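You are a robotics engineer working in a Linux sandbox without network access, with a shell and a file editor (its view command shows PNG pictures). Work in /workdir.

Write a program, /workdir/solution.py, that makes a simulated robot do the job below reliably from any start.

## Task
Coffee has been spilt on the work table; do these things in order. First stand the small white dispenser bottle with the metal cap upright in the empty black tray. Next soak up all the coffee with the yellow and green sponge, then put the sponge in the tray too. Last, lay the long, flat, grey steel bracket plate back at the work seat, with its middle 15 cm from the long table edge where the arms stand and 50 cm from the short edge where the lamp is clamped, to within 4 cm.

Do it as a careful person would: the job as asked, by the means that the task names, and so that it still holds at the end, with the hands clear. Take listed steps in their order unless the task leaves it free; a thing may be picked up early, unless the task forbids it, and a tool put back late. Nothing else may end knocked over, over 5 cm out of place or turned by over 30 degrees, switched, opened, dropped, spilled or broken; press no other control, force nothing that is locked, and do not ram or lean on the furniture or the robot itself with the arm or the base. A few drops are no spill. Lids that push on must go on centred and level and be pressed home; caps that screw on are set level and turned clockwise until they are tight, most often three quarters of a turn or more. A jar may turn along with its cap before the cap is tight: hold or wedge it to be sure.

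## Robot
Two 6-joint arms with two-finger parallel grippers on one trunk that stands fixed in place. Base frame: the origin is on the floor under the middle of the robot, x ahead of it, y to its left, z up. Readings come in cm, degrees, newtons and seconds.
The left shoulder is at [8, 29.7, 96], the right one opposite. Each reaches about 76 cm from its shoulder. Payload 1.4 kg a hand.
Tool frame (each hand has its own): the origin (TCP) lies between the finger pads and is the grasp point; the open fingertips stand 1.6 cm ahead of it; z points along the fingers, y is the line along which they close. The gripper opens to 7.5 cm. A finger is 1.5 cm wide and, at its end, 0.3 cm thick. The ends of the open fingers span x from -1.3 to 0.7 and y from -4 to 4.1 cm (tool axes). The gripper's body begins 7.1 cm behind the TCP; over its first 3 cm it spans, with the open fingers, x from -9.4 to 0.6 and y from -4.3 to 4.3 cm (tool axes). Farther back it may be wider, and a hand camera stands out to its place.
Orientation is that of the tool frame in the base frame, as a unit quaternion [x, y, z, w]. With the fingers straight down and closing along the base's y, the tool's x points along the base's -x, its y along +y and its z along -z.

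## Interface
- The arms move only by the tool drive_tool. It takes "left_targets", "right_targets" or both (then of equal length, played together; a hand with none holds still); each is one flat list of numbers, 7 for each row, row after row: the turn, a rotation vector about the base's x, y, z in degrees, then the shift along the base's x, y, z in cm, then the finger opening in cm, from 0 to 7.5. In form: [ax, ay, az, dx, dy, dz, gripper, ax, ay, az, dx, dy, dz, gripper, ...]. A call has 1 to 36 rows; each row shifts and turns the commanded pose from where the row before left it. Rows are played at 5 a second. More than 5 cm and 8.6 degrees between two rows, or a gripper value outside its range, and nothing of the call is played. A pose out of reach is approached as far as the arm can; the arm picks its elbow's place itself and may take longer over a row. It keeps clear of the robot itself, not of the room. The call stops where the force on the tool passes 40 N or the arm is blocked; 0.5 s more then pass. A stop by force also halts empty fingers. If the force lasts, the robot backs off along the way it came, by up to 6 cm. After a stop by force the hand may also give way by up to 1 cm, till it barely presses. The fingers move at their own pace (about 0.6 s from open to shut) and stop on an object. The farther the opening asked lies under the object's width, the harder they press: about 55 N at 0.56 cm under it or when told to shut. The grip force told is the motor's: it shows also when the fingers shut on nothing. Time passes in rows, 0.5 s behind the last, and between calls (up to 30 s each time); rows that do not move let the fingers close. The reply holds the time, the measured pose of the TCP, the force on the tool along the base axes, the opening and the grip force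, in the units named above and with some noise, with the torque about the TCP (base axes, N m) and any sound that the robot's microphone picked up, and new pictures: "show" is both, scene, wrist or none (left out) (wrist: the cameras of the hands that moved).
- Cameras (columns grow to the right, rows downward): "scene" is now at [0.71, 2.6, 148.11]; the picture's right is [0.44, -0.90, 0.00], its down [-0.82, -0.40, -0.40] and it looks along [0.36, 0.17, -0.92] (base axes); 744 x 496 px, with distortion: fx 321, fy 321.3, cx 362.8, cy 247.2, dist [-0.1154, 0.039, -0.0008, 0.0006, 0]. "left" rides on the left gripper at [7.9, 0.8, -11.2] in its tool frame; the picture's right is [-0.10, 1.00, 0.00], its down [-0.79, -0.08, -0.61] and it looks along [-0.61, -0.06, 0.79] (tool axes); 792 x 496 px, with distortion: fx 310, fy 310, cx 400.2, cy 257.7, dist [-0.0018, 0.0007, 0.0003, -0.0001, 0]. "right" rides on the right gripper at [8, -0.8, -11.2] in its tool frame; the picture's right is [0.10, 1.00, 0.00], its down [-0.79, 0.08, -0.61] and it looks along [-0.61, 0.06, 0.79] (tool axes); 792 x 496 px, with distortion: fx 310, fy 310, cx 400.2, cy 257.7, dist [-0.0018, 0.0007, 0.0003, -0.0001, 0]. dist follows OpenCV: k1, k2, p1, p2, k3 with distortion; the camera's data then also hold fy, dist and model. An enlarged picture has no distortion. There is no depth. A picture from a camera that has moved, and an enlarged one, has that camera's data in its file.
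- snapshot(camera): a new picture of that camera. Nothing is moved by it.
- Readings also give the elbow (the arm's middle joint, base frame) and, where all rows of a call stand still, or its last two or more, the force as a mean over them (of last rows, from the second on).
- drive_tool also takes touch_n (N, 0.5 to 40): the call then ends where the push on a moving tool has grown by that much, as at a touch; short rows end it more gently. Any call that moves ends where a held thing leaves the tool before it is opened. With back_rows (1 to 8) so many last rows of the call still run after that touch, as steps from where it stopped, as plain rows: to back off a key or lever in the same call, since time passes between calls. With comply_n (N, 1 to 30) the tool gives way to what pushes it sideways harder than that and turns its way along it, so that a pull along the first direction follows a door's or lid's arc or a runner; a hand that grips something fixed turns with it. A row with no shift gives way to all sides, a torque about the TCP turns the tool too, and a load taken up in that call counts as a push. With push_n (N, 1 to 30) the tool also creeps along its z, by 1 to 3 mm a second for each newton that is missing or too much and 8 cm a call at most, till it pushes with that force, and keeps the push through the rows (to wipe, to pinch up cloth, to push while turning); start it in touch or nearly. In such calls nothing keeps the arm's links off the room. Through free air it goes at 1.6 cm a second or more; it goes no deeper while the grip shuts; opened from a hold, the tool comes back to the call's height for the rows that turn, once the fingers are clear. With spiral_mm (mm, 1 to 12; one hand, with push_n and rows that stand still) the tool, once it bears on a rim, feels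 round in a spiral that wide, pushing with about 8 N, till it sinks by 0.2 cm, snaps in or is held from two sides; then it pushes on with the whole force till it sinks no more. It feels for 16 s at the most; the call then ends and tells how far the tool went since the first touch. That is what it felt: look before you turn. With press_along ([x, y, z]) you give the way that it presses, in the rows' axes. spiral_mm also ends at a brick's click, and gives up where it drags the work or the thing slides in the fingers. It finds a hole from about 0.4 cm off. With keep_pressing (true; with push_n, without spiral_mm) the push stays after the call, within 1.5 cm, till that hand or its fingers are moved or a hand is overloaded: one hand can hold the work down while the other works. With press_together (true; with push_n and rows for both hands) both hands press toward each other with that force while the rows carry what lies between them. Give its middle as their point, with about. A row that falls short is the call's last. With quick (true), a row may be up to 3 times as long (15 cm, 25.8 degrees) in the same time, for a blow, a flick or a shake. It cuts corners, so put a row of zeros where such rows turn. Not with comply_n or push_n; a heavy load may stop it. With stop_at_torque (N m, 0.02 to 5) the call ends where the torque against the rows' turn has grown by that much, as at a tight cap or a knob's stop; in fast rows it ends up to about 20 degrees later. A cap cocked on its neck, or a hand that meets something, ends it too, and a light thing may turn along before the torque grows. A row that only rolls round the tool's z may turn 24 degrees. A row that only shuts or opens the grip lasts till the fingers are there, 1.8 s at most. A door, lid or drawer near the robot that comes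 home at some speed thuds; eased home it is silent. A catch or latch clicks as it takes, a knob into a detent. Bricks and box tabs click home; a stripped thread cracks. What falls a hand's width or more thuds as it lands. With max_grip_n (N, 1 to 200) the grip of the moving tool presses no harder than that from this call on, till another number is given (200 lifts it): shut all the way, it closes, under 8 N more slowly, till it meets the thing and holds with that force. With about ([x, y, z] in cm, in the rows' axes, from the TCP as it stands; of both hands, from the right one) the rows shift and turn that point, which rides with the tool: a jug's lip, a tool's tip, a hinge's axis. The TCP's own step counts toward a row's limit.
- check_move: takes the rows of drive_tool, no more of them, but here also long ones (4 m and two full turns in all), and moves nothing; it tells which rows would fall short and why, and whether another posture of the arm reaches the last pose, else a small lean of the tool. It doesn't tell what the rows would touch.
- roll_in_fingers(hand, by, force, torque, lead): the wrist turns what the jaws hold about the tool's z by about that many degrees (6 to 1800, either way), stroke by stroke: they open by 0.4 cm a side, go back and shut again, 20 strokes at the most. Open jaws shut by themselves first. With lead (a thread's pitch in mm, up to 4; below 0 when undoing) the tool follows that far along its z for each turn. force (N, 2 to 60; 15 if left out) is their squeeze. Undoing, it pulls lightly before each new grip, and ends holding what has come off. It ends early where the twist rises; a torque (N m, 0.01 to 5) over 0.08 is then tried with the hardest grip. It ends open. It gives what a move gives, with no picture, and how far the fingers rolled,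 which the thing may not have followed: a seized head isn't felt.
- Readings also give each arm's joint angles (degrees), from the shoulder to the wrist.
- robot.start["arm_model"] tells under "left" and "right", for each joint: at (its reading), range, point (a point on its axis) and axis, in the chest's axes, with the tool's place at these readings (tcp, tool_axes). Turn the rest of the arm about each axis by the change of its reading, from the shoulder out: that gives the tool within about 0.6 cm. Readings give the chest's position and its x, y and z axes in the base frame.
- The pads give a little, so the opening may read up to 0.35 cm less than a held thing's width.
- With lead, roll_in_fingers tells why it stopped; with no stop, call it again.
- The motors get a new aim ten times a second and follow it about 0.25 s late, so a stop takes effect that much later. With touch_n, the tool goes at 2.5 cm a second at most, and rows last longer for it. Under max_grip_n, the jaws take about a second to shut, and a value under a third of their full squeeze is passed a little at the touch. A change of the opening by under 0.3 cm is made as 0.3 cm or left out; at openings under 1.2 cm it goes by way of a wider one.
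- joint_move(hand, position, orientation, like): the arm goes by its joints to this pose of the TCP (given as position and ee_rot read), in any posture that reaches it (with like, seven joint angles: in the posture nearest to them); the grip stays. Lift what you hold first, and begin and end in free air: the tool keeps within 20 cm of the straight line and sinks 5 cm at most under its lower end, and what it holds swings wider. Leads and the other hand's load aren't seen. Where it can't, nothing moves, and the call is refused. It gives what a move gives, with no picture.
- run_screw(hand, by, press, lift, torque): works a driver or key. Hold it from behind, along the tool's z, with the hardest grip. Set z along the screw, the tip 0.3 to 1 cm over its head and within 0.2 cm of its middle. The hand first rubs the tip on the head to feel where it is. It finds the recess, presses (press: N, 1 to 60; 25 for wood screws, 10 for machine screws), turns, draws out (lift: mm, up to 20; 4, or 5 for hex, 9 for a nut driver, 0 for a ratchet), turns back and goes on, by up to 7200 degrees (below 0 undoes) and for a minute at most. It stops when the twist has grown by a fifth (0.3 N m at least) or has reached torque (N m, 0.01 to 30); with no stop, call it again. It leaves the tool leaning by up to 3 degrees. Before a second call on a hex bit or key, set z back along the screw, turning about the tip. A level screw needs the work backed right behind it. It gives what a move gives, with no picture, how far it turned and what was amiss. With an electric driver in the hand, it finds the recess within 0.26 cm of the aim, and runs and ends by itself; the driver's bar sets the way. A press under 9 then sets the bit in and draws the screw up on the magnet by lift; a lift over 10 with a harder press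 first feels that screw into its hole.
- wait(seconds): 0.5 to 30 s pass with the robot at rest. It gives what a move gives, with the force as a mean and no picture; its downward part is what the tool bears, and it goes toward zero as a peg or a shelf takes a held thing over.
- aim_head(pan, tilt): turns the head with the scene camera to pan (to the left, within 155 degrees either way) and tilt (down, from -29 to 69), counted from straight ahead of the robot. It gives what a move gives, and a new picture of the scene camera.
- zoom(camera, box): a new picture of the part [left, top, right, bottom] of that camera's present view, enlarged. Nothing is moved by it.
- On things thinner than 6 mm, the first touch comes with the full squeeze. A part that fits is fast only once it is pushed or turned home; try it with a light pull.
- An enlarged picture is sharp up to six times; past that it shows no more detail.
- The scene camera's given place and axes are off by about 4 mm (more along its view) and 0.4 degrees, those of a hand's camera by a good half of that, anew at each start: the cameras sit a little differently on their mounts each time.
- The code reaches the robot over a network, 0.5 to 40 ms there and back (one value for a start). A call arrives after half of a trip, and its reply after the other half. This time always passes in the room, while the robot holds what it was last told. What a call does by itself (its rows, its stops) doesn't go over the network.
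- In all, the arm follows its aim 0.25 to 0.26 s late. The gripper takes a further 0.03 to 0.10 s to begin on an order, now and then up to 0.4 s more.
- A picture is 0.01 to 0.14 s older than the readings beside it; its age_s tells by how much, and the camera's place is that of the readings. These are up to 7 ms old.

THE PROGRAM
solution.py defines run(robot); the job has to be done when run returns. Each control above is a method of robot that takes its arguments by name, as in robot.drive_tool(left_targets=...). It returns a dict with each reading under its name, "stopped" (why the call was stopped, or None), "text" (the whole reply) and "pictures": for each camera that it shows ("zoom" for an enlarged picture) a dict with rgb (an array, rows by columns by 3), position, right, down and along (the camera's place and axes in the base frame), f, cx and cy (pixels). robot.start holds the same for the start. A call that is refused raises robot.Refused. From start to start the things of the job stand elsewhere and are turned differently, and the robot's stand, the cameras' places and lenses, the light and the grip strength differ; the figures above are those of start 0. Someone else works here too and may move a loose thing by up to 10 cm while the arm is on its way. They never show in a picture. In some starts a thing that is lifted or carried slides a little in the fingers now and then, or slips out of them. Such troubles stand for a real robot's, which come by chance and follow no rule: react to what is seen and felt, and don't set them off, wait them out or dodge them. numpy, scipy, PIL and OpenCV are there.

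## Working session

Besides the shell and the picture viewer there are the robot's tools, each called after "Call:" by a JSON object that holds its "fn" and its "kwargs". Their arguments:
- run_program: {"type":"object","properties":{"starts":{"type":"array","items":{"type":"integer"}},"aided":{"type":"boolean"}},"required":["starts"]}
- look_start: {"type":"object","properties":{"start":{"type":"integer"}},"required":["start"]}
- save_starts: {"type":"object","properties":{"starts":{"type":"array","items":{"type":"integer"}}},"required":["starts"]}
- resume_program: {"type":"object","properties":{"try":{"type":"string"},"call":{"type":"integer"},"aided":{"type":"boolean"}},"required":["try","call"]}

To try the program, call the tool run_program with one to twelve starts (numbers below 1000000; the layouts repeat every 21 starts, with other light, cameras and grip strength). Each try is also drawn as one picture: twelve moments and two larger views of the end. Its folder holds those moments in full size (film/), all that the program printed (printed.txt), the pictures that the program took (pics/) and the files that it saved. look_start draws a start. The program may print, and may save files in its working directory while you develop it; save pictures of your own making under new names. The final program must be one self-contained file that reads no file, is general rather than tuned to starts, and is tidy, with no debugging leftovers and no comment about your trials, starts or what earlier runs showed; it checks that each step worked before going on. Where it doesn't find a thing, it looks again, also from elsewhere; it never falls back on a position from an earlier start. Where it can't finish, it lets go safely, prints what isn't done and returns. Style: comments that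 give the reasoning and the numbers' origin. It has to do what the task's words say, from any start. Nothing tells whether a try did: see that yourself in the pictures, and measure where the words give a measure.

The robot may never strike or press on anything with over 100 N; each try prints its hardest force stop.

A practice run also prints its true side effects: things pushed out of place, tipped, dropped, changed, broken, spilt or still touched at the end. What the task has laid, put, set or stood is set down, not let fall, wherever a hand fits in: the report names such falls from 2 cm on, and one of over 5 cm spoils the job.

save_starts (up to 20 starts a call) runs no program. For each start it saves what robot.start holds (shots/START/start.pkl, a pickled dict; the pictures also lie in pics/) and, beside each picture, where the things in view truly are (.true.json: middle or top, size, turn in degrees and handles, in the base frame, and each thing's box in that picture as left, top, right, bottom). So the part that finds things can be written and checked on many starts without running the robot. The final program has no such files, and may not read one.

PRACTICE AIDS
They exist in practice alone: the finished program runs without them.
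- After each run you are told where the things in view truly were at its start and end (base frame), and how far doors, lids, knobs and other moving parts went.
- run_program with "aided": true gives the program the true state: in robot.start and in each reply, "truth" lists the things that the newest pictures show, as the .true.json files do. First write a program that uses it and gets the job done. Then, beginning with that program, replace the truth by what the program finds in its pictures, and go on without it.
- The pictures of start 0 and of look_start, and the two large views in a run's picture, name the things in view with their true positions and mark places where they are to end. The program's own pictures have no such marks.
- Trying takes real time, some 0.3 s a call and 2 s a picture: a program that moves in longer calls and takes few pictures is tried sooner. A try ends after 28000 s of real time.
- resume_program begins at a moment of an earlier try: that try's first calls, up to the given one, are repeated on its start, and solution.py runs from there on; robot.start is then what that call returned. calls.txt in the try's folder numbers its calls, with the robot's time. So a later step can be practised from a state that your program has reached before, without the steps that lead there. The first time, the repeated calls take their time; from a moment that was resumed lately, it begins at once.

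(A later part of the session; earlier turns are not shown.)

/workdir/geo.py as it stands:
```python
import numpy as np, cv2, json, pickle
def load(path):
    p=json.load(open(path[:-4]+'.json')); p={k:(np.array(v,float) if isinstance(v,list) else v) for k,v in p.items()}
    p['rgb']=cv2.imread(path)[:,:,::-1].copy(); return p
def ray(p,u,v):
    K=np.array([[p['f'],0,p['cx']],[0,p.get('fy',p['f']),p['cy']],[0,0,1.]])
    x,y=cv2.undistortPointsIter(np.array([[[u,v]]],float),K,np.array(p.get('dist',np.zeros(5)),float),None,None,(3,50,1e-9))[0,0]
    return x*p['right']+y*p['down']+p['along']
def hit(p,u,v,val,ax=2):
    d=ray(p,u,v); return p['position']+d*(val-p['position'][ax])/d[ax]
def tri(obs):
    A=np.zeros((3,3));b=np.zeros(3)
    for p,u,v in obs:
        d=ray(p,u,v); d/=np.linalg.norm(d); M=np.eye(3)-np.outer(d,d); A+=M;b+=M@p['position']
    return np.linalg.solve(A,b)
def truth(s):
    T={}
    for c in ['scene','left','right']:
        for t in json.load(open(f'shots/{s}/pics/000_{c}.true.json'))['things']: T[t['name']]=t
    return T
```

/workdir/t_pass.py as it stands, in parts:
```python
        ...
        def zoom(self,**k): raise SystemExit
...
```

Call:
{"fn": "run_program", "kwargs": {"starts": [420,421,422,423,424,425,426,427,428,429,430,431]}}

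```text
start 420: the program ran to its end; ended at 371 s after 344 calls; force stops 0; side effects: none; picture: runs/037_start420/film.png
truly, at the start (base frame, cm): alcohol dispenser middle [48.8, -15.7, 79.6], turned 11.0 degrees; parts tray top [54.4, 10.7, 75.4], turned -8.0 degrees; sponge middle [49.4, 39.6, 76.6]; steel bracket middle [38.4, -9.6, 75.1], turned -165.0 degrees; stained table front top [30.0, 17.0, 75.0], turned -90.0 degrees; lamp switch middle [47.5, -23.5, 78.2], turned to 12.0 degrees (shut -12.0, open 12.0); black parts tray middle [54.4, 10.7, 76.1], turned -8.0 degrees; pliers middle [34.9, 47.8, 75.8], turned -178.0 degrees
truly, at the end (base frame, cm): alcohol dispenser middle [60.6, 11.6, 80.0], turned 25.0 degrees; parts tray top [54.4, 10.7, 75.4], turned -8.0 degrees; sponge middle [50.8, 11.8, 77.0]; steel bracket middle [33.3, 19.9, 75.1], turned -169.0 degrees; stained table front top [30.0, 17.0, 75.0], turned -90.0 degrees; keyboard flat lead middle [36.7, 59.7, 77.7], turned to -0.1 degrees (shut -25.0, open 150.0); keyboard flat lead end middle [42.0, 61.5, 78.3], turned to -0.0 degrees (shut -25.0, open 150.0); big flat screwdriver middle [36.3, 76.0, 77.0], turned 65.0 degrees; pliers middle [34.9, 47.8, 75.8], turned -178.0 degrees; laptop top case middle [37.1, 74.0, 75.6], turned -90.0 degrees; new laptop keyboard middle [40.2, 74.3, 75.6], turned -90.0 degrees; steel pry tool middle [50.4, 70.6, 75.4], turned -92.0 degrees; silicone repair mat middle [45.7, 73.3, 75.4], turned -90.0 degrees; tweezers arm middle [57.0, 65.4, 76.1], turned to -0.0 degrees (shut 0.0, open 3.0); steel tweezers middle [57.0, 64.9, 75.6], turned -94.0 degrees; black plastic strip middle [52.2, 76.9, 75.7], turned -106.0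 degrees
truly, parts that move: lamp switch turns from -12 (shut) to 12 (open) degrees: 12 at the start, 12 to 12 on the way, 12 at the end; keyboard flat lead end turns from -25 (shut) to 150 (open) degrees: -0 at the start, -0 to -0 on the way, -0 at the end; tweezers arm turns from 0 (shut) to 3 (open) degrees: -0 at the start, -0 to -0 on the way, -0 at the end; keyboard flat lead turns from -25 (shut) to 150 (open) degrees: -0.1 at the start, -0.1 to -0.1 on the way, -0.1 at the end; kitchen scale tare button slides from 0 (shut) to 2 (open) mm: -0 at the start, -0 to -0 on the way, -0 at the end
The job is done.

start 421: the program ran to its end; ended at 409 s after 419 calls; force stops 0; side effects: none; picture: runs/037_start421/film.png
truly, at the start (base frame, cm): alcohol dispenser middle [50.0, -9.2, 79.6], turned 43.0 degrees; parts tray top [51.0, 15.8, 75.4], turned 100.0 degrees; sponge middle [56.6, 38.0, 76.6]; steel bracket middle [30.9, -11.2, 75.1], turned 73.0 degrees; stained table front top [30.0, 12.0, 75.0], turned -90.0 degrees; lamp switch middle [47.5, -28.6, 78.2], turned to 12.0 degrees (shut -12.0, open 12.0); black parts tray middle [51.0, 15.8, 76.1], turned 100.0 degrees; pliers middle [34.9, 42.8, 75.8], turned -178.0 degrees; keyboard flat lead middle [36.7, 54.6, 77.7], turned to -0.1 degrees (shut -25.0, open 150.0); keyboard flat lead end middle [42.0, 56.4, 78.3], turned to -0.0 degrees (shut -25.0, open 150.0); insulating tape middle [70.0, 26.8, 75.9], turned -90.0 degrees
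truly, at the end (base frame, cm): alcohol dispenser middle [50.7, 10.6, 80.0], turned 18.0 degrees; parts tray top [50.2, 15.7, 75.4], turned 102.0 degrees; sponge middle [49.1, 20.7, 77.0]; steel bracket middle [34.3, 15.1, 75.1], turned 30.0 degrees; stained table front top [30.0, 12.0, 75.0], turned -90.0 degrees; keyboard flat lead middle [36.7, 54.6, 77.7], turned to -0.1 degrees (shut -25.0, open 150.0); big flat screwdriver middle [36.3, 71.0, 77.0], turned 65.0 degrees; keyboard flat lead end middle [42.0, 56.4, 78.3], turned to -0.0 degrees (shut -25.0, open 150.0); laptop top case middle [37.1, 69.0, 75.6], turned -90.0 degrees; new laptop keyboard middle [40.2, 69.3, 75.6], turned -90.0 degrees; silicone repair mat middle [45.7, 68.3, 75.4], turned -90.0 degrees; steel pry tool middle [50.4, 65.6, 75.4], turned -92.0 degrees; pliers middle [34.9, 42.8, 75.8], turned -178.0 degrees; black plastic strip middle [52.2, 71.8, 75.7], turned -106.0 degrees; plastic chip middle [54.5, 66.6, 75.3], turned -82.0 degrees; tweezers arm middle [57.0, 60.4, 76.1], turned to -0.0 degrees (shut 0.0, open 3.0)
truly, parts that move: lamp switch turns from -12 (shut) to 12 (open) degrees: 12 at the start, 12 to 12 on the way, 12 at the end; keyboard flat lead turns from -25 (shut) to 150 (open) degrees: -0.1 at the start, -0.1 to -0.1 on the way, -0.1 at the end; keyboard flat lead end turns from -25 (shut) to 150 (open) degrees: -0 at the start, -0 to -0 on the way, -0 at the end; tweezers arm turns from 0 (shut) to 3 (open) degrees: -0 at the start, -0 to -0 on the way, -0 at the end; kitchen scale tare button slides from 0 (shut) to 2 (open) mm: -0 at the start, -0 to -0 on the way, -0 at the end
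The job is done.

start 422: the program ran to its end; ended at 576 s after 532 calls; force stops 0; side effects: none; picture: runs/037_start422/film.png
truly, at the start (base frame, cm): alcohol dispenser middle [55.2, -21.6, 79.6], turned -63.0 degrees; parts tray top [52.6, -1.6, 75.4], turned 180.0 degrees; sponge middle [51.4, 20.8, 76.6]; steel bracket middle [34.1, -16.6, 75.1], turned 104.0 degrees; stained table front top [30.0, 12.0, 75.0], turned -90.0 degrees; pliers middle [34.9, 42.8, 75.8], turned -178.0 degrees; lamp switch middle [47.5, -28.5, 78.2], turned to 12.0 degrees (shut -12.0, open 12.0); black parts tray middle [52.6, -1.6, 76.1], turned 180.0 degrees; keyboard flat lead end middle [42.0, 56.5, 78.3], turned to -0.0 degrees (shut -25.0, open 150.0); insulating tape middle [75.3, 17.0, 75.9], turned -90.0 degrees
truly, at the end (base frame, cm): alcohol dispenser middle [58.4, -3.6, 80.0], turned 2.0 degrees; parts tray top [52.7, -1.7, 75.4], turned 179.0 degrees; sponge middle [48.4, -0.3, 77.0]; steel bracket middle [34.9, 14.5, 75.1], turned 112.0 degrees; stained table front top [30.0, 12.0, 75.0], turned -90.0 degrees; keyboard flat lead middle [36.7, 54.7, 77.7], turned to -0.1 degrees (shut -25.0, open 150.0); keyboard flat lead end middle [42.0, 56.5, 78.3], turned to -0.0 degrees (shut -25.0, open 150.0); big flat screwdriver middle [36.3, 71.0, 77.0], turned 65.0 degrees; laptop top case middle [37.1, 69.0, 75.6], turned -90.0 degrees; new laptop keyboard middle [40.2, 69.3, 75.6], turned -90.0 degrees; silicone repair mat middle [45.7, 68.3, 75.4], turned -90.0 degrees; steel pry tool middle [50.4, 65.6, 75.4], turned -92.0 degrees; pliers middle [34.9, 42.8, 75.8], turned -178.0 degrees; black plastic strip middle [52.2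, 71.9, 75.7], turned -106.0 degrees; tweezers arm middle [57.0, 60.4, 76.1], turned to -0.0 degrees (shut 0.0, open 3.0); steel tweezers middle [57.0, 59.9, 75.6], turned -94.0 degrees
truly, parts that move: lamp switch turns from -12 (shut) to 12 (open) degrees: 12 at the start, 12 to 12 on the way, 12 at the end; keyboard flat lead end turns from -25 (shut) to 150 (open) degrees: -0 at the start, -0 to -0 on the way, -0 at the end; tweezers arm turns from 0 (shut) to 3 (open) degrees: -0 at the start, -0 to -0 on the way, -0 at the end; keyboard flat lead turns from -25 (shut) to 150 (open) degrees: -0.1 at the start, -0.1 to -0.1 on the way, -0.1 at the end
The job is done.

start 423: the program ran to its end; ended at 386 s after 356 calls; force stops 0; side effects: none; picture: runs/037_start423/film.png
truly, at the start (base frame, cm): alcohol dispenser middle [36.6, -26.4, 79.6], turned -77.0 degrees; parts tray top [50.0, 2.2, 75.4], turned -90.0 degrees; sponge middle [44.0, 28.2, 76.6]; steel bracket middle [29.9, -7.2, 75.1], turned 62.0 degrees; stained table front top [25.0, 17.0, 75.0], turned -90.0 degrees; lamp switch middle [42.5, -23.5, 78.2], turned to 12.0 degrees (shut -12.0, open 12.0); black parts tray middle [50.0, 2.2, 76.1], turned -90.0 degrees; pliers middle [29.9, 47.8, 75.8], turned -178.0 degrees; insulating tape middle [65.0, 15.2, 75.9], turned -90.0 degrees; torch middle [67.0, 3.2, 77.2], turned -90.0 degrees; mobile phone middle [67.0, -21.8, 75.4], turned 0.0 degrees
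truly, at the end (base frame, cm): alcohol dispenser middle [47.9, -4.7, 80.0], turned -95.0 degrees; parts tray top [49.7, 2.2, 75.4], turned -90.0 degrees; sponge middle [49.7, 5.6, 77.0]; steel bracket middle [29.3, 20.1, 75.1], turned 57.0 degrees; stained table front top [25.0, 17.0, 75.0], turned -90.0 degrees; keyboard flat lead end middle [37.0, 61.5, 78.3], turned to -0.0 degrees (shut -25.0, open 150.0); keyboard flat lead middle [31.7, 59.7, 77.7], turned to -0.1 degrees (shut -25.0, open 150.0); big flat screwdriver middle [31.3, 76.0, 77.0], turned 65.0 degrees; pliers middle [29.9, 47.8, 75.8], turned -178.0 degrees; laptop top case middle [32.1, 74.0, 75.6], turned -90.0 degrees; new laptop keyboard middle [35.2, 74.3, 75.6], turned -90.0 degrees; steel pry tool middle [45.4, 70.6, 75.4], turned -92.0 degrees; silicone repair mat middle [40.7, 73.3, 75.4], turned -90.0 degrees; tweezers arm middle [52.0, 65.4, 76.1], turned to -0.0 degrees (shut 0.0, open 3.0); steel tweezers middle [52.0, 64.9, 75.6], turned -94.0 degrees; black plastic strip middle [47.2, 76.9, 75.7], turned -106.0 degrees
truly, parts that move: lamp switch turns from -12 (shut) to 12 (open) degrees: 12 at the start, 12 to 12 on the way, 12 at the end; tweezers arm turns from 0 (shut) to 3 (open) degrees: -0 at the start, -0 to -0 on the way, -0 at the end; keyboard flat lead end turns from -25 (shut) to 150 (open) degrees: -0 at the start, -0 to -0 on the way, -0 at the end; keyboard flat lead turns from -25 (shut) to 150 (open) degrees: -0.1 at the start, -0.1 to -0.1 on the way, -0.1 at the end; kitchen scale tare button slides from 0 (shut) to 2 (open) mm: -0 at the start, -0 to -0 on the way, -0 at the end
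Beginning the step again: the bracket is no longer where it was
The job is done.

start 424: the program ran to its end; ended at 405 s after 380 calls; force stops 0; side effects: none; picture: runs/037_start424/film.png
truly, at the start (base frame, cm): alcohol dispenser middle [54.6, -15.0, 79.6], turned -48.0 degrees; parts tray top [52.8, 4.5, 75.4], turned 85.0 degrees; sponge middle [41.6, 28.2, 76.6]; steel bracket middle [33.8, -9.2, 75.1], turned 15.0 degrees; stained table front top [35.0, 12.0, 75.0], turned -90.0 degrees; lamp switch middle [52.5, -28.5, 78.2], turned to 12.0 degrees (shut -12.0, open 12.0); black parts tray middle [52.8, 4.5, 76.1], turned 85.0 degrees; pliers middle [39.9, 42.8, 75.8], turned -178.0 degrees
truly, at the end (base frame, cm): alcohol dispenser middle [50.0, -1.9, 80.0], turned -5.0 degrees; parts tray top [52.8, 4.5, 75.4], turned 85.0 degrees; sponge middle [53.6, 7.8, 77.0]; steel bracket middle [39.0, 14.5, 75.1], turned -2.0 degrees; stained table front top [35.0, 12.0, 75.0], turned -90.0 degrees; keyboard flat lead middle [41.7, 54.7, 77.7], turned to -0.1 degrees (shut -25.0, open 150.0); big flat screwdriver middle [41.3, 71.0, 77.0], turned 65.0 degrees; keyboard flat lead end middle [47.0, 56.5, 78.3], turned to -0.0 degrees (shut -25.0, open 150.0); laptop top case middle [42.1, 69.0, 75.6], turned -90.0 degrees; new laptop keyboard middle [45.2, 69.3, 75.6], turned -90.0 degrees; pliers middle [39.9, 42.8, 75.8], turned -178.0 degrees; silicone repair mat middle [50.7, 68.3, 75.4], turned -90.0 degrees; steel pry tool middle [55.4, 65.6, 75.4], turned -92.0 degrees; black plastic strip middle [57.2, 71.9, 75.7], turned -106.0 degrees; tweezers arm middle [62.0, 60.4, 76.1], turned to -0.0 degrees (shut 0.0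, open 3.0); steel tweezers middle [62.0, 59.9, 75.6], turned -94.0 degrees
truly, parts that move: lamp switch turns from -12 (shut) to 12 (open) degrees: 12 at the start, 12 to 12 on the way, 12 at the end; keyboard flat lead turns from -25 (shut) to 150 (open) degrees: -0.1 at the start, -0.1 to -0.1 on the way, -0.1 at the end; keyboard flat lead end turns from -25 (shut) to 150 (open) degrees: -0 at the start, -0 to -0 on the way, -0 at the end; tweezers arm turns from 0 (shut) to 3 (open) degrees: -0 at the start, -0 to -0 on the way, -0 at the end
The job is done.

start 425: the program ran to its end; ended at 515 s after 480 calls; force stops 0; side effects: none; picture: runs/037_start425/film.png
truly, at the start (base frame, cm): alcohol dispenser middle [54.7, -24.9, 79.6], turned -117.0 degrees; parts tray top [44.3, -3.4, 75.4], turned -159.0 degrees; sponge middle [54.0, 23.7, 76.6]; steel bracket middle [27.4, -22.0, 75.1], turned -89.0 degrees; stained table front top [25.0, 12.0, 75.0], turned -90.0 degrees; lamp switch middle [42.5, -28.6, 78.2], turned to 12.0 degrees (shut -12.0, open 12.0); black parts tray middle [44.3, -3.4, 76.1], turned -159.0 degrees; pliers middle [29.9, 42.8, 75.8], turned -178.0 degrees
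truly, at the end (base frame, cm): alcohol dispenser middle [49.7, -2.1, 80.0], turned -69.0 degrees; parts tray top [44.3, -3.4, 75.4], turned -159.0 degrees; sponge middle [38.9, -4.6, 77.0]; steel bracket middle [29.7, 13.4, 75.1], turned -146.0 degrees; stained table front top [25.0, 12.0, 75.0], turned -90.0 degrees; keyboard flat lead end middle [37.0, 56.4, 78.3], turned to -0.0 degrees (shut -25.0, open 150.0); keyboard flat lead middle [31.7, 54.6, 77.7], turned to -0.1 degrees (shut -25.0, open 150.0); big flat screwdriver middle [31.3, 71.0, 77.0], turned 65.0 degrees; new laptop keyboard middle [35.2, 69.3, 75.6], turned -90.0 degrees; laptop top case middle [32.1, 69.0, 75.6], turned -90.0 degrees; silicone repair mat middle [40.7, 68.3, 75.4], turned -90.0 degrees; steel pry tool middle [45.4, 65.6, 75.4], turned -92.0 degrees; black plastic strip middle [47.2, 71.8, 75.7], turned -106.0 degrees; tweezers arm middle [52.0, 60.4, 76.1], turned to -0.0 degrees (shut 0.0, open 3.0); pliers middle [29.9, 42.8, 75.8], turned -178.0 degrees; steel tweezers middle [52.0, 59.9, 75.6], turned -94.0 degrees
truly, parts that move: lamp switch turns from -12 (shut) to 12 (open) degrees: 12 at the start, 12 to 12 on the way, 12 at the end; tweezers arm turns from 0 (shut) to 3 (open) degrees: -0 at the start, -0 to -0 on the way, -0 at the end; keyboard flat lead end turns from -25 (shut) to 150 (open) degrees: -0 at the start, -0 to -0 on the way, -0 at the end; keyboard flat lead turns from -25 (shut) to 150 (open) degrees: -0.1 at the start, -0.1 to -0.1 on the way, -0.1 at the end
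The job is done.

start 426: the program ran to its end; ended at 433 s after 419 calls; force stops 0; side effects: none; picture: runs/037_start426/film.png
truly, at the start (base frame, cm): alcohol dispenser middle [40.4, -23.2, 79.6], turned -179.0 degrees; parts tray top [58.2, -8.3, 75.4], turned 88.0 degrees; sponge middle [60.4, 19.9, 76.6]; steel bracket middle [36.6, -11.4, 75.1], turned -145.0 degrees; stained table front top [30.0, 7.0, 75.0], turned -90.0 degrees; lamp switch middle [47.5, -33.6, 78.2], turned to 12.0 degrees (shut -12.0, open 12.0); pliers middle [34.9, 37.8, 75.8], turned -178.0 degrees; black parts tray middle [58.2, -8.3, 76.1], turned 88.0 degrees; keyboard flat lead middle [36.7, 49.6, 77.7], turned to -0.1 degrees (shut -25.0, open 150.0); keyboard flat lead end middle [42.0, 51.4, 78.3], turned to -0.0 degrees (shut -25.0, open 150.0); insulating tape middle [70.0, 8.8, 75.9], turned -90.0 degrees; mobile phone middle [72.0, -28.2, 75.4], turned 0.0 degrees; small screwdriver middle [61.1, 50.5, 76.7], turned 84.0 degrees
truly, at the end (base frame, cm): alcohol dispenser middle [56.0, -14.6, 80.0], turned 179.0 degrees; parts tray top [58.1, -8.4, 75.4], turned 88.0 degrees; sponge middle [57.5, -5.2, 77.0]; steel bracket middle [34.9, 9.3, 75.1], turned -144.0 degrees; stained table front top [30.0, 7.0, 75.0], turned -90.0 degrees; big flat screwdriver middle [36.3, 66.0, 77.0], turned 65.0 degrees; laptop top case middle [37.1, 64.0, 75.6], turned -90.0 degrees; new laptop keyboard middle [40.2, 64.3, 75.6], turned -90.0 degrees; keyboard flat lead middle [36.7, 49.6, 77.7], turned to -0.1 degrees (shut -25.0, open 150.0); keyboard flat lead end middle [42.0, 51.4, 78.3], turned to -0.0 degrees (shut -25.0, open 150.0); silicone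 repair mat middle [45.7, 63.3, 75.4], turned -90.0 degrees; steel pry tool middle [50.4, 60.6, 75.4], turned -92.0 degrees; black plastic strip middle [52.2, 66.8, 75.7], turned -106.0 degrees; plastic chip middle [54.5, 61.6, 75.3], turned -82.0 degrees; pliers middle [34.9, 37.8, 75.8], turned -178.0 degrees; tweezers arm middle [57.0, 55.4, 76.1], turned to -0.0 degrees (shut 0.0, open 3.0)
truly, parts that move: lamp switch turns from -12 (shut) to 12 (open) degrees: 12 at the start, 12 to 12 on the way, 12 at the end; keyboard flat lead turns from -25 (shut) to 150 (open) degrees: -0.1 at the start, -0.1 to -0.1 on the way, -0.1 at the end; keyboard flat lead end turns from -25 (shut) to 150 (open) degrees: -0 at the start, -0 to -0 on the way, -0 at the end; tweezers arm turns from 0 (shut) to 3 (open) degrees: -0 at the start, -0 to -0 on the way, -0 at the end
The job is done.

start 427: the program ran to its end; ended at 733 s after 707 calls; force stops 0; side effects: none; picture: runs/037_start427/film.png
truly, at the start (base frame, cm): alcohol dispenser middle [46.9, -26.9, 79.6], turned 6.0 degrees; parts tray top [53.7, -4.5, 75.4], turned 97.0 degrees; sponge middle [38.8, 18.5, 76.6]; steel bracket middle [36.5, -6.0, 75.1], turned -148.0 degrees; stained table front top [25.0, 7.0, 75.0], turned -90.0 degrees; lamp switch middle [42.5, -33.6, 78.2], turned to 12.0 degrees (shut -12.0, open 12.0); pliers middle [29.9, 37.8, 75.8], turned -178.0 degrees; black parts tray middle [53.7, -4.5, 76.1], turned 97.0 degrees; keyboard flat lead middle [31.7, 49.6, 77.7], turned to -0.1 degrees (shut -25.0, open 150.0); keyboard flat lead end middle [37.0, 51.4, 78.3], turned to -0.0 degrees (shut -25.0, open 150.0); insulating tape middle [69.2, 12.0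, 75.9], turned -90.0 degrees; small screwdriver middle [56.1, 50.5, 76.7], turned 84.0 degrees; mobile phone middle [71.2, -25.0, 75.4], turned 0.0 degrees; tweezers arm middle [52.0, 55.4, 76.1], turned to -0.0 degrees (shut 0.0, open 3.0); steel tweezers middle [52.0, 54.9, 75.6], turned -94.0 degrees; torch middle [71.2, 0.0, 77.2], turned -90.0 degrees
truly, at the end (base frame, cm): alcohol dispenser middle [52.5, -11.7, 80.0], turned 101.0 degrees; parts tray top [53.6, -4.5, 75.4], turned 97.0 degrees; sponge middle [54.0, 0.2, 77.0]; steel bracket middle [29.4, 9.6, 75.1], turned -129.0 degrees; stained table front top [25.0, 7.0, 75.0], turned -90.0 degrees; big flat screwdriver middle [31.3, 66.0, 77.0], turned 65.0 degrees; keyboard flat lead end middle [37.0, 51.4, 78.3], turned to -0.1 degrees (shut -25.0, open 150.0); new laptop keyboard middle [35.2, 64.3, 75.6], turned -90.0 degrees; laptop top case middle [32.1, 64.0, 75.6], turned -90.0 degrees; keyboard flat lead middle [31.8, 49.6, 77.7], turned to -0.5 degrees (shut -25.0, open 150.0); silicone repair mat middle [40.7, 63.3, 75.4], turned -90.0 degrees; steel pry tool middle [45.4, 60.6, 75.4], turned -92.0 degrees; black plastic strip middle [47.2, 66.8, 75.7], turned -106.0 degrees; plastic chip middle [49.5, 61.6, 75.3], turned -82.0 degrees; tweezers arm middle [52.1, 55.4, 76.1], turned to -0.0 degrees (shut 0.0, open 3.0); steel tweezers middle [52.0, 54.9, 75.6], turned -94.0 degrees
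truly, parts that move: lamp switch turns from -12 (shut) to 12 (open) degrees: 12 at the start, 12 to 12 on the way, 12 at the end; keyboard flat lead turns from -25 (shut) to 150 (open) degrees: -0.1 at the start, -0.5 to -0.1 on the way, -0.5 at the end; keyboard flat lead end turns from -25 (shut) to 150 (open) degrees: -0 at the start, -0.1 to -0 on the way, -0.1 at the end; tweezers arm turns from 0 (shut) to 3 (open) degrees: -0 at the start, -0 to -0 on the way, -0 at the end; kitchen scale tare button slides from 0 (shut) to 2 (open) mm: -0 at the start, -0 to -0 on the way, -0 at the end
Beginning the step again: the left hand has lost its hold
Beginning the step again: the sponge is no longer where it was
Beginning the step again: a fingertip would land on the sponge
The job is done.

start 428: the program ran to its end; ended at 414 s after 396 calls; force stops 0; side effects: none; picture: runs/037_start428/film.png
truly, at the start (base frame, cm): alcohol dispenser middle [55.7, -11.8, 79.6], turned 86.0 degrees; parts tray top [50.4, 10.8, 75.4], turned 103.0 degrees; sponge middle [41.2, 32.9, 76.6]; steel bracket middle [28.8, -14.4, 75.1], turned -31.0 degrees; stained table front top [30.0, 12.0, 75.0], turned -90.0 degrees; black parts tray middle [50.4, 10.8, 76.1], turned 103.0 degrees; pliers middle [34.9, 42.8, 75.8], turned -178.0 degrees; lamp switch middle [47.5, -28.6, 78.2], turned to 12.0 degrees (shut -12.0, open 12.0); insulating tape middle [70.0, 23.6, 75.9], turned -90.0 degrees; keyboard flat lead end middle [42.0, 56.4, 78.3], turned to -0.0 degrees (shut -25.0, open 150.0); torch middle [72.0, 11.6, 77.2], turned -90.0 degrees; small screwdriver middle [61.1, 55.5, 76.7], turned 84.0 degrees
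truly, at the end (base frame, cm): alcohol dispenser middle [49.2, 4.9, 80.0], turned 102.0 degrees; parts tray top [50.4, 10.8, 75.4], turned 103.0 degrees; sponge middle [49.4, 14.7, 77.0]; steel bracket middle [34.8, 14.2, 75.1], turned 19.0 degrees; stained table front top [30.0, 12.0, 75.0], turned -90.0 degrees; keyboard flat lead middle [36.7, 54.6, 77.7], turned to -0.1 degrees (shut -25.0, open 150.0); keyboard flat lead end middle [42.0, 56.4, 78.3], turned to -0.0 degrees (shut -25.0, open 150.0); big flat screwdriver middle [36.3, 71.0, 77.0], turned 65.0 degrees; laptop top case middle [37.1, 69.0, 75.6], turned -90.0 degrees; new laptop keyboard middle [40.2, 69.3, 75.6], turned -90.0 degrees; silicone repair mat middle [45.7, 68.3, 75.4], turned -90.0 degrees; steel pry tool middle [50.4, 65.6, 75.4], turned -92.0 degrees; pliers middle [34.9, 42.8, 75.8], turned -178.0 degrees; black plastic strip middle [52.2, 71.8, 75.7], turned -106.0 degrees; plastic chip middle [54.5, 66.6, 75.3], turned -82.0 degrees; tweezers arm middle [57.0, 60.4, 76.1], turned to -0.0 degrees (shut 0.0, open 3.0)
truly, parts that move: lamp switch turns from -12 (shut) to 12 (open) degrees: 12 at the start, 12 to 12 on the way, 12 at the end; keyboard flat lead end turns from -25 (shut) to 150 (open) degrees: -0 at the start, -0 to -0 on the way, -0 at the end; tweezers arm turns from 0 (shut) to 3 (open) degrees: -0 at the start, -0 to -0 on the way, -0 at the end; keyboard flat lead turns from -25 (shut) to 150 (open) degrees: -0.1 at the start, -0.1 to -0.1 on the way, -0.1 at the end
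The job is done.

start 429: the program ran to its end; ended at 428 s after 407 calls; force stops 0; side effects: none; picture: runs/037_start429/film.png
truly, at the start (base frame, cm): alcohol dispenser middle [43.4, -15.9, 79.6], turned -83.0 degrees; parts tray top [58.8, 6.5, 75.4], turned 174.0 degrees; sponge middle [46.5, 26.5, 76.6]; steel bracket middle [28.0, -0.5, 75.1], turned -1.0 degrees; stained table front top [35.0, 12.0, 75.0], turned -90.0 degrees; lamp switch middle [52.5, -28.6, 78.2], turned to 12.0 degrees (shut -12.0, open 12.0); pliers middle [39.9, 42.8, 75.8], turned -178.0 degrees; black parts tray middle [58.8, 6.5, 76.1], turned 174.0 degrees; keyboard flat lead middle [41.7, 54.6, 77.7], turned to -0.1 degrees (shut -25.0, open 150.0); keyboard flat lead end middle [47.0, 56.4, 78.3], turned to -0.0 degrees (shut -25.0, open 150.0)
truly, at the end (base frame, cm): alcohol dispenser middle [62.7, 8.7, 80.0], turned -6.0 degrees; parts tray top [58.8, 6.5, 75.4], turned 174.0 degrees; sponge middle [53.5, 7.6, 77.0]; steel bracket middle [38.7, 15.3, 75.1], turned -2.0 degrees; stained table front top [35.0, 12.0, 75.0], turned -90.0 degrees; keyboard flat lead middle [41.7, 54.6, 77.7], turned to -0.1 degrees (shut -25.0, open 150.0); big flat screwdriver middle [41.3, 71.0, 77.0], turned 65.0 degrees; keyboard flat lead end middle [47.0, 56.4, 78.3], turned to -0.0 degrees (shut -25.0, open 150.0); laptop top case middle [42.1, 69.0, 75.6], turned -90.0 degrees; new laptop keyboard middle [45.2, 69.3, 75.6], turned -90.0 degrees; pliers middle [39.9, 42.8, 75.8], turned -178.0 degrees; silicone repair mat middle [50.7, 68.3, 75.4], turned -90.0 degrees; steel pry tool middle [55.4, 65.6, 75.4], turned -92.0 degrees; black plastic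 strip middle [57.2, 71.8, 75.7], turned -106.0 degrees; plastic chip middle [59.5, 66.6, 75.3], turned -82.0 degrees; tweezers arm middle [62.0, 60.4, 76.1], turned to -0.0 degrees (shut 0.0, open 3.0)
truly, parts that move: lamp switch turns from -12 (shut) to 12 (open) degrees: 12 at the start, 12 to 12 on the way, 12 at the end; keyboard flat lead turns from -25 (shut) to 150 (open) degrees: -0.1 at the start, -0.1 to -0.1 on the way, -0.1 at the end; keyboard flat lead end turns from -25 (shut) to 150 (open) degrees: -0 at the start, -0 to -0 on the way, -0 at the end; tweezers arm turns from 0 (shut) to 3 (open) degrees: -0 at the start, -0 to -0 on the way, -0 at the end; kitchen scale tare button slides from 0 (shut) to 2 (open) mm: -0 at the start, -0 to -0 on the way, -0 at the end
The job is done.

start 430: the program ran to its end; ended at 405 s after 389 calls; force stops 0; side effects: none; picture: runs/037_start430/film.png
truly, at the start (base frame, cm): alcohol dispenser middle [49.3, -22.3, 79.6], turned -166.0 degrees; parts tray top [52.1, 12.0, 75.4], turned -106.0 degrees; sponge middle [48.4, 32.9, 76.6]; steel bracket middle [35.4, -15.2, 75.1], turned -137.0 degrees; stained table front top [30.0, 12.0, 75.0], turned -90.0 degrees; pliers middle [34.9, 42.8, 75.8], turned -178.0 degrees; lamp switch middle [47.5, -28.5, 78.2], turned to 12.0 degrees (shut -12.0, open 12.0); black parts tray middle [52.1, 12.0, 76.1], turned -106.0 degrees; keyboard flat lead middle [36.7, 54.7, 77.7], turned to -0.1 degrees (shut -25.0, open 150.0); keyboard flat lead end middle [42.0, 56.5, 78.3], turned to -0.0 degrees (shut -25.0, open 150.0); insulating tape middle [70.0, 23.9, 75.9], turned -90.0 degrees; torch middle [72.0, 11.9, 77.2], turned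 -90.0 degrees
truly, at the end (base frame, cm): alcohol dispenser middle [50.7, 5.6, 80.0], turned -17.0 degrees; parts tray top [52.1, 12.0, 75.4], turned -106.0 degrees; sponge middle [53.8, 17.3, 77.0]; steel bracket middle [34.9, 14.3, 75.1], turned -161.0 degrees; stained table front top [30.0, 12.0, 75.0], turned -90.0 degrees; keyboard flat lead middle [36.7, 54.7, 77.7], turned to -0.1 degrees (shut -25.0, open 150.0); keyboard flat lead end middle [42.0, 56.5, 78.3], turned to -0.0 degrees (shut -25.0, open 150.0); big flat screwdriver middle [36.3, 71.0, 77.0], turned 65.0 degrees; laptop top case middle [37.1, 69.0, 75.6], turned -90.0 degrees; new laptop keyboard middle [40.2, 69.3, 75.6], turned -90.0 degrees; silicone repair mat middle [45.7, 68.3, 75.4], turned -90.0 degrees; pliers middle [34.9, 42.8, 75.8], turned -178.0 degrees; steel pry tool middle [50.4, 65.6, 75.4], turned -92.0 degrees; black plastic strip middle [52.2, 71.9, 75.7], turned -106.0 degrees; plastic chip middle [54.4, 66.6, 75.3], turned -82.0 degrees; tweezers arm middle [57.0, 60.4, 76.1], turned to -0.0 degrees (shut 0.0, open 3.0)
truly, parts that move: lamp switch turns from -12 (shut) to 12 (open) degrees: 12 at the start, 12 to 12 on the way, 12 at the end; keyboard flat lead turns from -25 (shut) to 150 (open) degrees: -0.1 at the start, -0.1 to -0.1 on the way, -0.1 at the end; keyboard flat lead end turns from -25 (shut) to 150 (open) degrees: -0 at the start, -0 to -0 on the way, -0 at the end; tweezers arm turns from 0 (shut) to 3 (open) degrees: -0 at the start, -0 to -0 on the way, -0 at the end
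The job is done.

start 431: the program ran to its end; ended at 455 s after 451 calls; force stops 0; side effects: none; picture: runs/037_start431/film.png
truly, at the start (base frame, cm): alcohol dispenser middle [62.9, -16.0, 79.6], turned -73.0 degrees; parts tray top [57.8, 12.1, 75.4], turned 76.0 degrees; sponge middle [62.0, 34.2, 76.6]; steel bracket middle [47.6, -7.9, 75.1], turned -74.0 degrees; stained table front top [35.0, 12.0, 75.0], turned -90.0 degrees; pliers middle [39.9, 42.8, 75.8], turned -178.0 degrees; black parts tray middle [57.8, 12.1, 76.1], turned 76.0 degrees; lamp switch middle [52.5, -28.6, 78.2], turned to 12.0 degrees (shut -12.0, open 12.0); keyboard flat lead middle [41.7, 54.6, 77.7], turned to -0.1 degrees (shut -25.0, open 150.0); keyboard flat lead end middle [47.0, 56.4, 78.3], turned to -0.0 degrees (shut -25.0, open 150.0); insulating tape middle [75.0, 23.7, 75.9], turned -90.0 degrees; small screwdriver middle [66.1, 55.5, 76.7], turned 84.0 degrees; torch middle [77.0, 11.7, 77.2], turned -90.0 degrees; tweezers arm middle [62.0, 60.4, 76.1], turned to -0.0 degrees (shut 0.0, open 3.0)
truly, at the end (base frame, cm): alcohol dispenser middle [53.5, 5.7, 80.0], turned -55.0 degrees; parts tray top [57.7, 12.1, 75.4], turned 76.0 degrees; sponge middle [59.5, 16.8, 77.0]; steel bracket middle [39.2, 15.0, 75.1], turned -59.0 degrees; stained table front top [35.0, 12.0, 75.0], turned -90.0 degrees; keyboard flat lead middle [41.7, 54.6, 77.7], turned to -0.1 degrees (shut -25.0, open 150.0); big flat screwdriver middle [41.3, 71.0, 77.0], turned 65.0 degrees; keyboard flat lead end middle [47.0, 56.4, 78.3], turned to -0.0 degrees (shut -25.0, open 150.0); laptop top case middle [42.1, 69.0, 75.6], turned -90.0 degrees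; new laptop keyboard middle [45.2, 69.3, 75.6], turned -90.0 degrees; pliers middle [39.9, 42.8, 75.8], turned -178.0 degrees; silicone repair mat middle [50.7, 68.3, 75.4], turned -90.0 degrees; steel pry tool middle [55.4, 65.6, 75.4], turned -92.0 degrees; black plastic strip middle [57.2, 71.8, 75.7], turned -106.0 degrees; plastic chip middle [59.5, 66.6, 75.3], turned -82.0 degrees; tweezers arm middle [62.0, 60.4, 76.1], turned to -0.0 degrees (shut 0.0, open 3.0)
truly, parts that move: lamp switch turns from -12 (shut) to 12 (open) degrees: 12 at the start, 12 to 12 on the way, 12 at the end; keyboard flat lead turns from -25 (shut) to 150 (open) degrees: -0.1 at the start, -0.1 to -0.1 on the way, -0.1 at the end; keyboard flat lead end turns from -25 (shut) to 150 (open) degrees: -0 at the start, -0 to -0 on the way, -0 at the end; tweezers arm turns from 0 (shut) to 3 (open) degrees: -0 at the start, -0 to -0 on the way, -0 at the end
Beginning the step again: there is no room to wipe
The job is done.
```

```bash
cd /workdir; python3 film.py 037; cat runs/037_start427/printed.txt; cat runs/037_start431/printed.txt
```

```text
Beginning the step again: the left hand has lost its hold
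Beginning the step again: the sponge is no longer where it was
Beginning the step again: a fingertip would land on the sponge
The job is done.
Beginning the step again: there is no room to wipe
The job is done.
```

View /workdir/v/a.png

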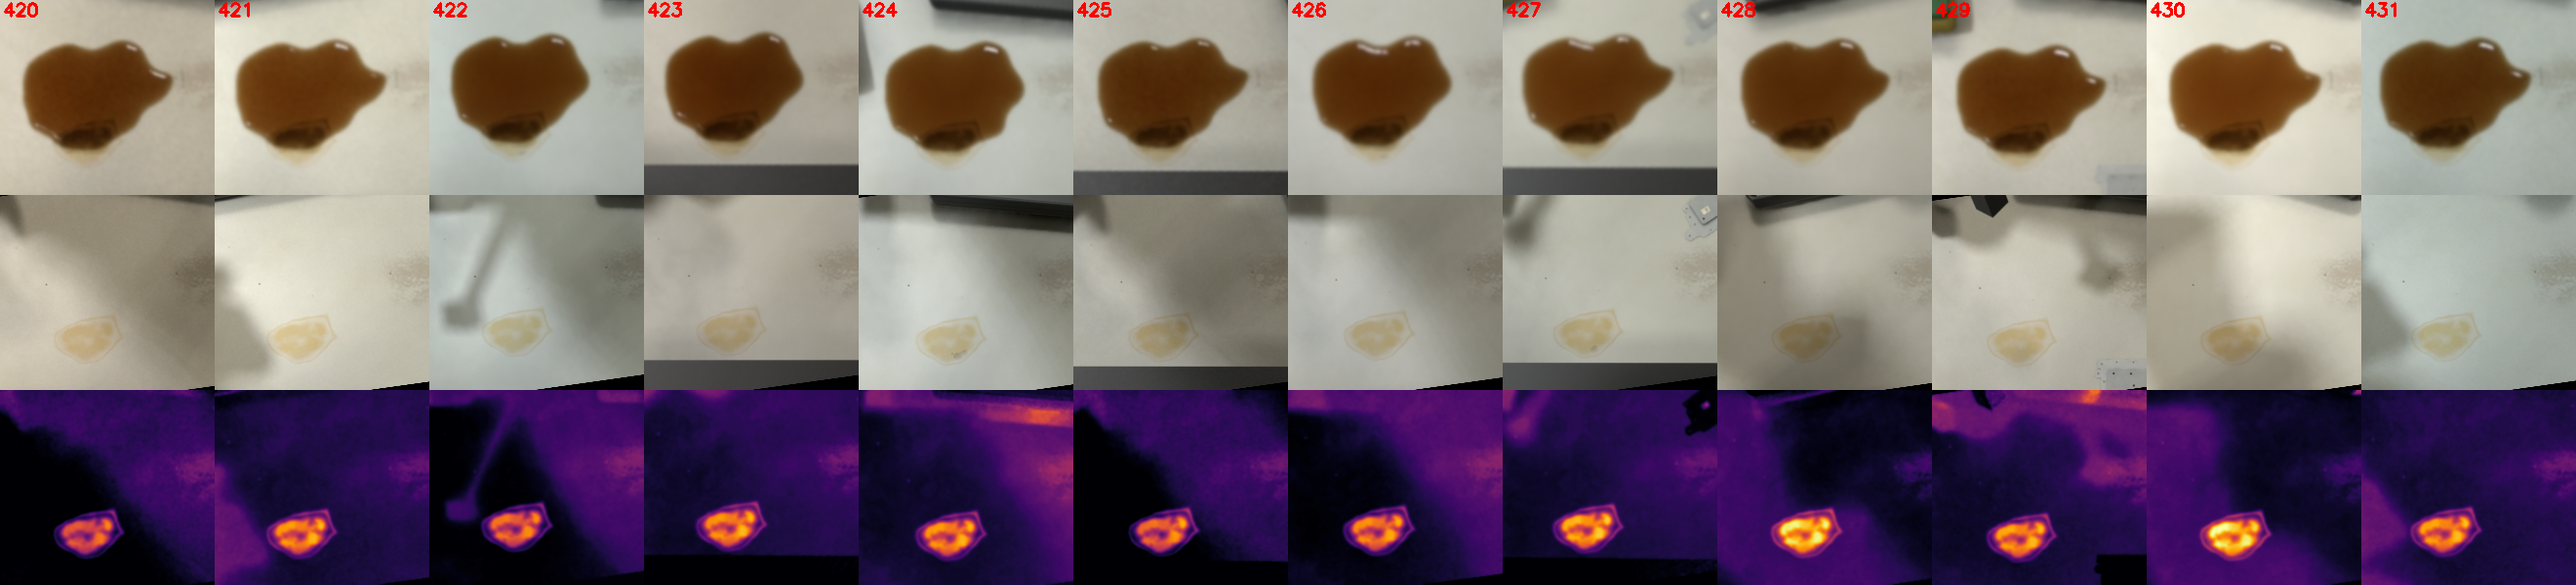

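View /workdir/runs/037_start427/film.png

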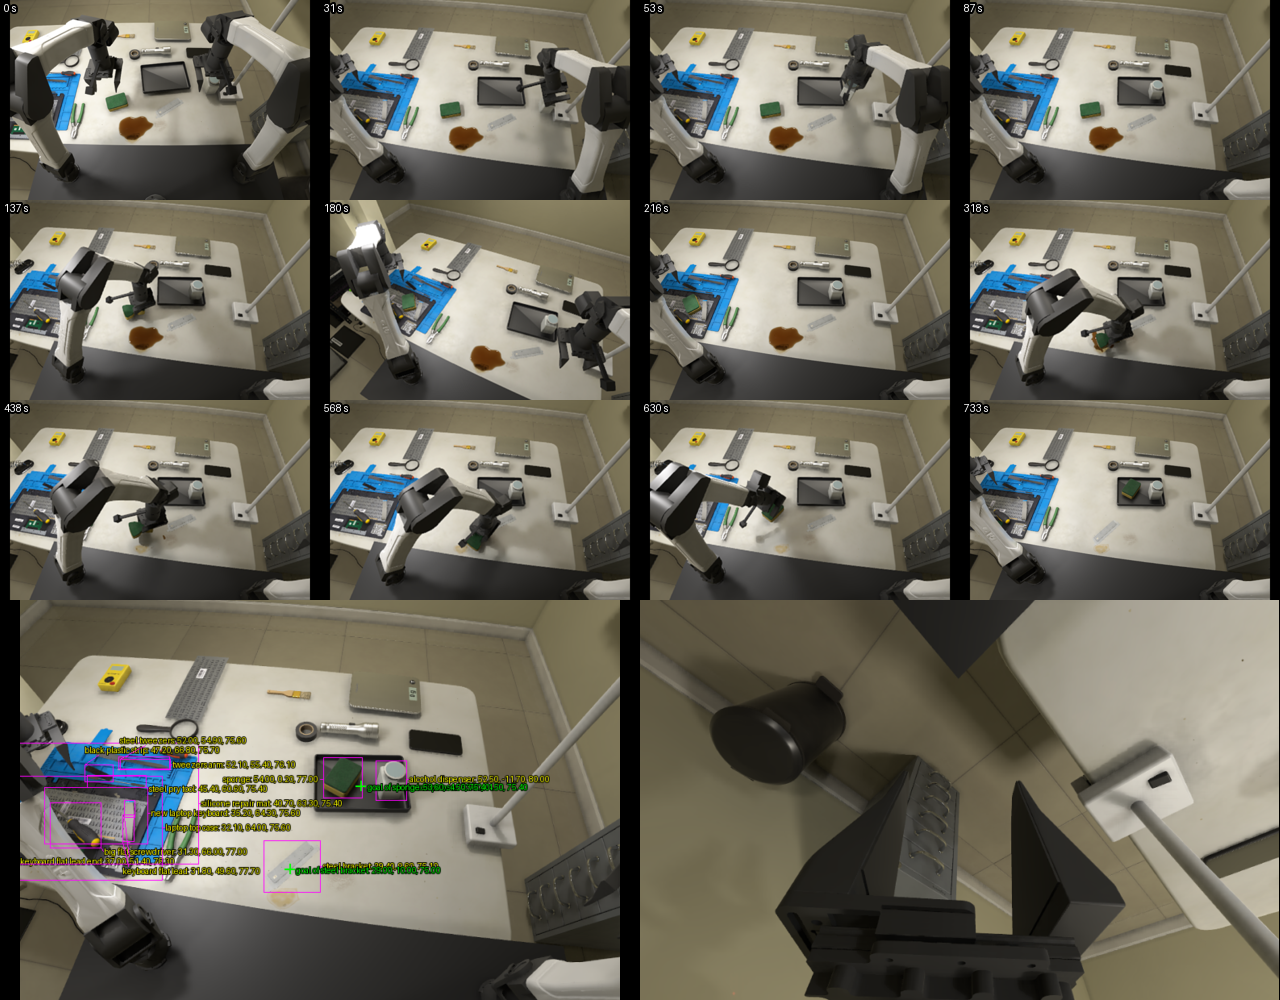

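```bash
cd /workdir; awk '$2>=115 && $2<=265' runs/037_start427/calls.txt | cut -c1-200 | tr '\n' ';' ; echo; ls runs/037_start427/pics/*.png | sed 's/.*\///' | tr '\n' ' ' | cut -c1-1500; ls runs/037_start427
```

```text
113 115.2 s drive_tool;114 115.2 s zoom;115 116.2 s drive_tool;116 116.9 s drive_tool;117 117.6 s drive_tool;118 118.3 s drive_tool;119 119.0 s drive_tool;120 119.8 s drive_tool;121 119.8 s zoom;122 121.3 s drive_tool;123 123.2 s drive_tool;124 124.4 s drive_tool;125 125.5 s drive_tool;126 126.5 s drive_tool;127 127.4 s drive_tool;128 128.3 s drive_tool;129 129.2 s drive_tool;130 129.9 s drive_tool;131 130.6 s drive_tool;132 131.3 s drive_tool;133 132.1 s drive_tool;134 132.9 s drive_tool;135 133.6 s drive_tool;136 134.3 s drive_tool;137 135.0 s drive_tool;138 135.7 s drive_tool;139 136.4 s drive_tool;140 137.2 s drive_tool;141 137.9 s drive_tool;142 138.6 s drive_tool;143 139.3 s drive_tool;144 140.0 s drive_tool;145 140.7 s drive_tool;146 141.4 s drive_tool;147 142.2 s drive_tool;148 143.5 s drive_tool;149 146.0 s drive_tool;150 149.7 s drive_tool;151 149.7 s zoom;152 149.9 s zoom;153 150.1 s zoom;154 150.4 s zoom;155 153.4 s zoom;156 153.7 s zoom;157 154.1 s zoom;158 154.7 s zoom;159 156.0 s aim_head;160 156.0 s zoom;161 156.2 s zoom;162 156.5 s zoom;163 156.8 s zoom;164 160.6 s aim_head;165 160.6 s zoom;166 160.8 s zoom;167 161.1 s zoom;168 161.3 s zoom;169 164.3 s drive_tool;170 166.1 s drive_tool;171 168.2 s drive_tool;172 168.2 s zoom;173 168.3 s zoom;174 168.6 s zoom;175 171.1 s drive_tool;176 171.8 s drive_tool;177 173.5 s drive_tool;178 174.9 s drive_tool;179 176.6 s drive_tool;180 178.3 s drive_tool;181 178.3 s zoom;182 178.5 s zoom;183 178.8 s zoom;184 180.2 s drive_tool;185 182.6 s drive_tool;186 183.9 s drive_tool;187 187.6 s drive_tool;188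 187.6 s zoom;189 187.8 s zoom;190 188.1 s zoom;191 192.1 s drive_tool;192 193.5 s drive_tool;193 194.2 s drive_tool;194 197.5 s drive_tool;195 197.5 s zoom;196 197.7 s zoom;197 198.8 s drive_tool;198 202.1 s drive_tool;199 203.4 s drive_tool;200 211.3 s drive_tool;201 212.1 s drive_tool;202 212.8 s drive_tool;203 212.8 s zoom;204 215.2 s drive_tool;205 216.4 s aim_head;206 216.4 s zoom;207 216.6 s zoom;208 216.8 s zoom;209 217.2 s zoom;210 219.8 s zoom;211 220.1 s zoom;212 220.4 s zoom;213 221.0 s zoom;214 232.9 s drive_tool;215 233.6 s drive_tool;216 234.3 s drive_tool;217 234.3 s zoom;218 236.1 s drive_tool;219 236.1 s zoom;220 237.6 s drive_tool;221 238.3 s drive_tool;222 239.0 s drive_tool;223 239.1 s zoom;224 239.9 s drive_tool;225 240.0 s zoom;226 240.9 s drive_tool;227 240.9 s zoom;228 241.8 s drive_tool;229 241.8 s zoom;230 243.0 s drive_tool;231 243.7 s drive_tool;232 243.7 s zoom;233 244.9 s drive_tool;234 245.6 s drive_tool;235 246.3 s drive_tool;236 247.0 s drive_tool;237 247.7 s drive_tool;238 247.7 s zoom;239 249.3 s drive_tool;240 250.2 s drive_tool;241 251.1 s drive_tool;242 253.0 s drive_tool;243 253.0 s zoom;244 253.2 s zoom;245 253.4 s zoom;246 253.7 s zoom;247 256.3 s zoom;248 256.6 s zoom;249 256.9 s zoom;250 257.5 s zoom;
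000_left.png 000_right.png 000_scene.png 004_scene.png 010_scene.png 011_zoom.png 012_zoom.png 013_zoom.png 014_zoom.png 015_zoom.png 016_zoom.png 022_zoom.png 030_zoom.png 036_zoom.png 042_zoom.png 047_zoom.png 048_zoom.png 063_zoom.png 064_zoom.png 097_zoom.png 098_zoom.png 099_zoom.png 100_zoom.png 101_zoom.png 102_zoom.png 103_zoom.png 104_zoom.png 105_zoom.png 106_zoom.png 108_zoom.png 109_zoom.png 113_zoom.png 115_zoom.png 118_zoom.png 125_zoom.png 128_zoom.png 130_zoom.png 138_zoom.png 172_zoom.png 173_zoom.png 174_zoom.png 175_zoom.png 176_zoom.png 177_zoom.png 179_zoom.png 180_zoom.png 181_scene.png 182_zoom.png 183_zoom.png 184_zoom.png 185_zoom.png 186_scene.png 187_zoom.png 188_zoom.png 189_zoom.png 190_zoom.png 194_zoom.png 195_zoom.png 196_zoom.png 204_zoom.png 205_zoom.png 206_zoom.png 212_zoom.png 213_zoom.png 214_zoom.png 220_zoom.png 221_zoom.png 229_zoom.png 232_scene.png 233_zoom.png 234_zoom.png 235_zoom.png 236_zoom.png 237_zoom.png 238_zoom.png 239_zoom.png 240_zoom.png 245_zoom.png 247_zoom.png 251_zoom.png 253_zoom.png 255_zoom.png 257_zoom.png 260_zoom.png 267_zoom.png 272_zoom.png 273_zoom.png 274_zoom.png 275_zoom.png 276_zoom.png 277_zoom.png 278_zoom.png 279_zoom.png 285_zoom.png 288_zoom.png 291_zoom.png 294_zoom.png 296_zoom.png 298_zoom.png 537_zoom.png 592_zoom.png 596_zoom.png 619_zoom.png 620_zoom.png 621_zoom.png 622_zoom.png 623_zoom.png 624_zoom.png 627_zoom.png 629_zoom.png 636_zoom.png 641_zoom.png 644_zoom.png 646_zoom.png 657_zoom.pn
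calls.txt
film
film.png
pics
printed.txt
solution.py
```

View /workdir/runs/037_start427/film/04_137s.png

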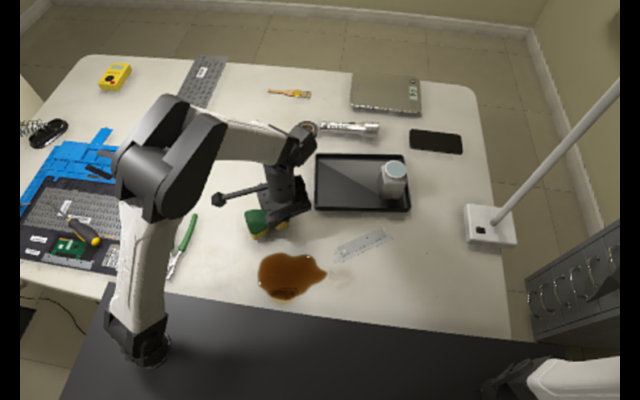

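```bash
cd /workdir; cp solution.py v/final_037.py; cat > solution.py <<'EOF'
def run(robot):
    s = robot.start
    print({k: s[k] for k in s if k.startswith("left")}, s.get("stopped"))
    print(s.get("text", "")[:600])
    robot.snapshot(camera="left")
    robot.zoom(camera="scene", box=[130, 170, 400, 350])
EOF
```

```text
(no output)
```

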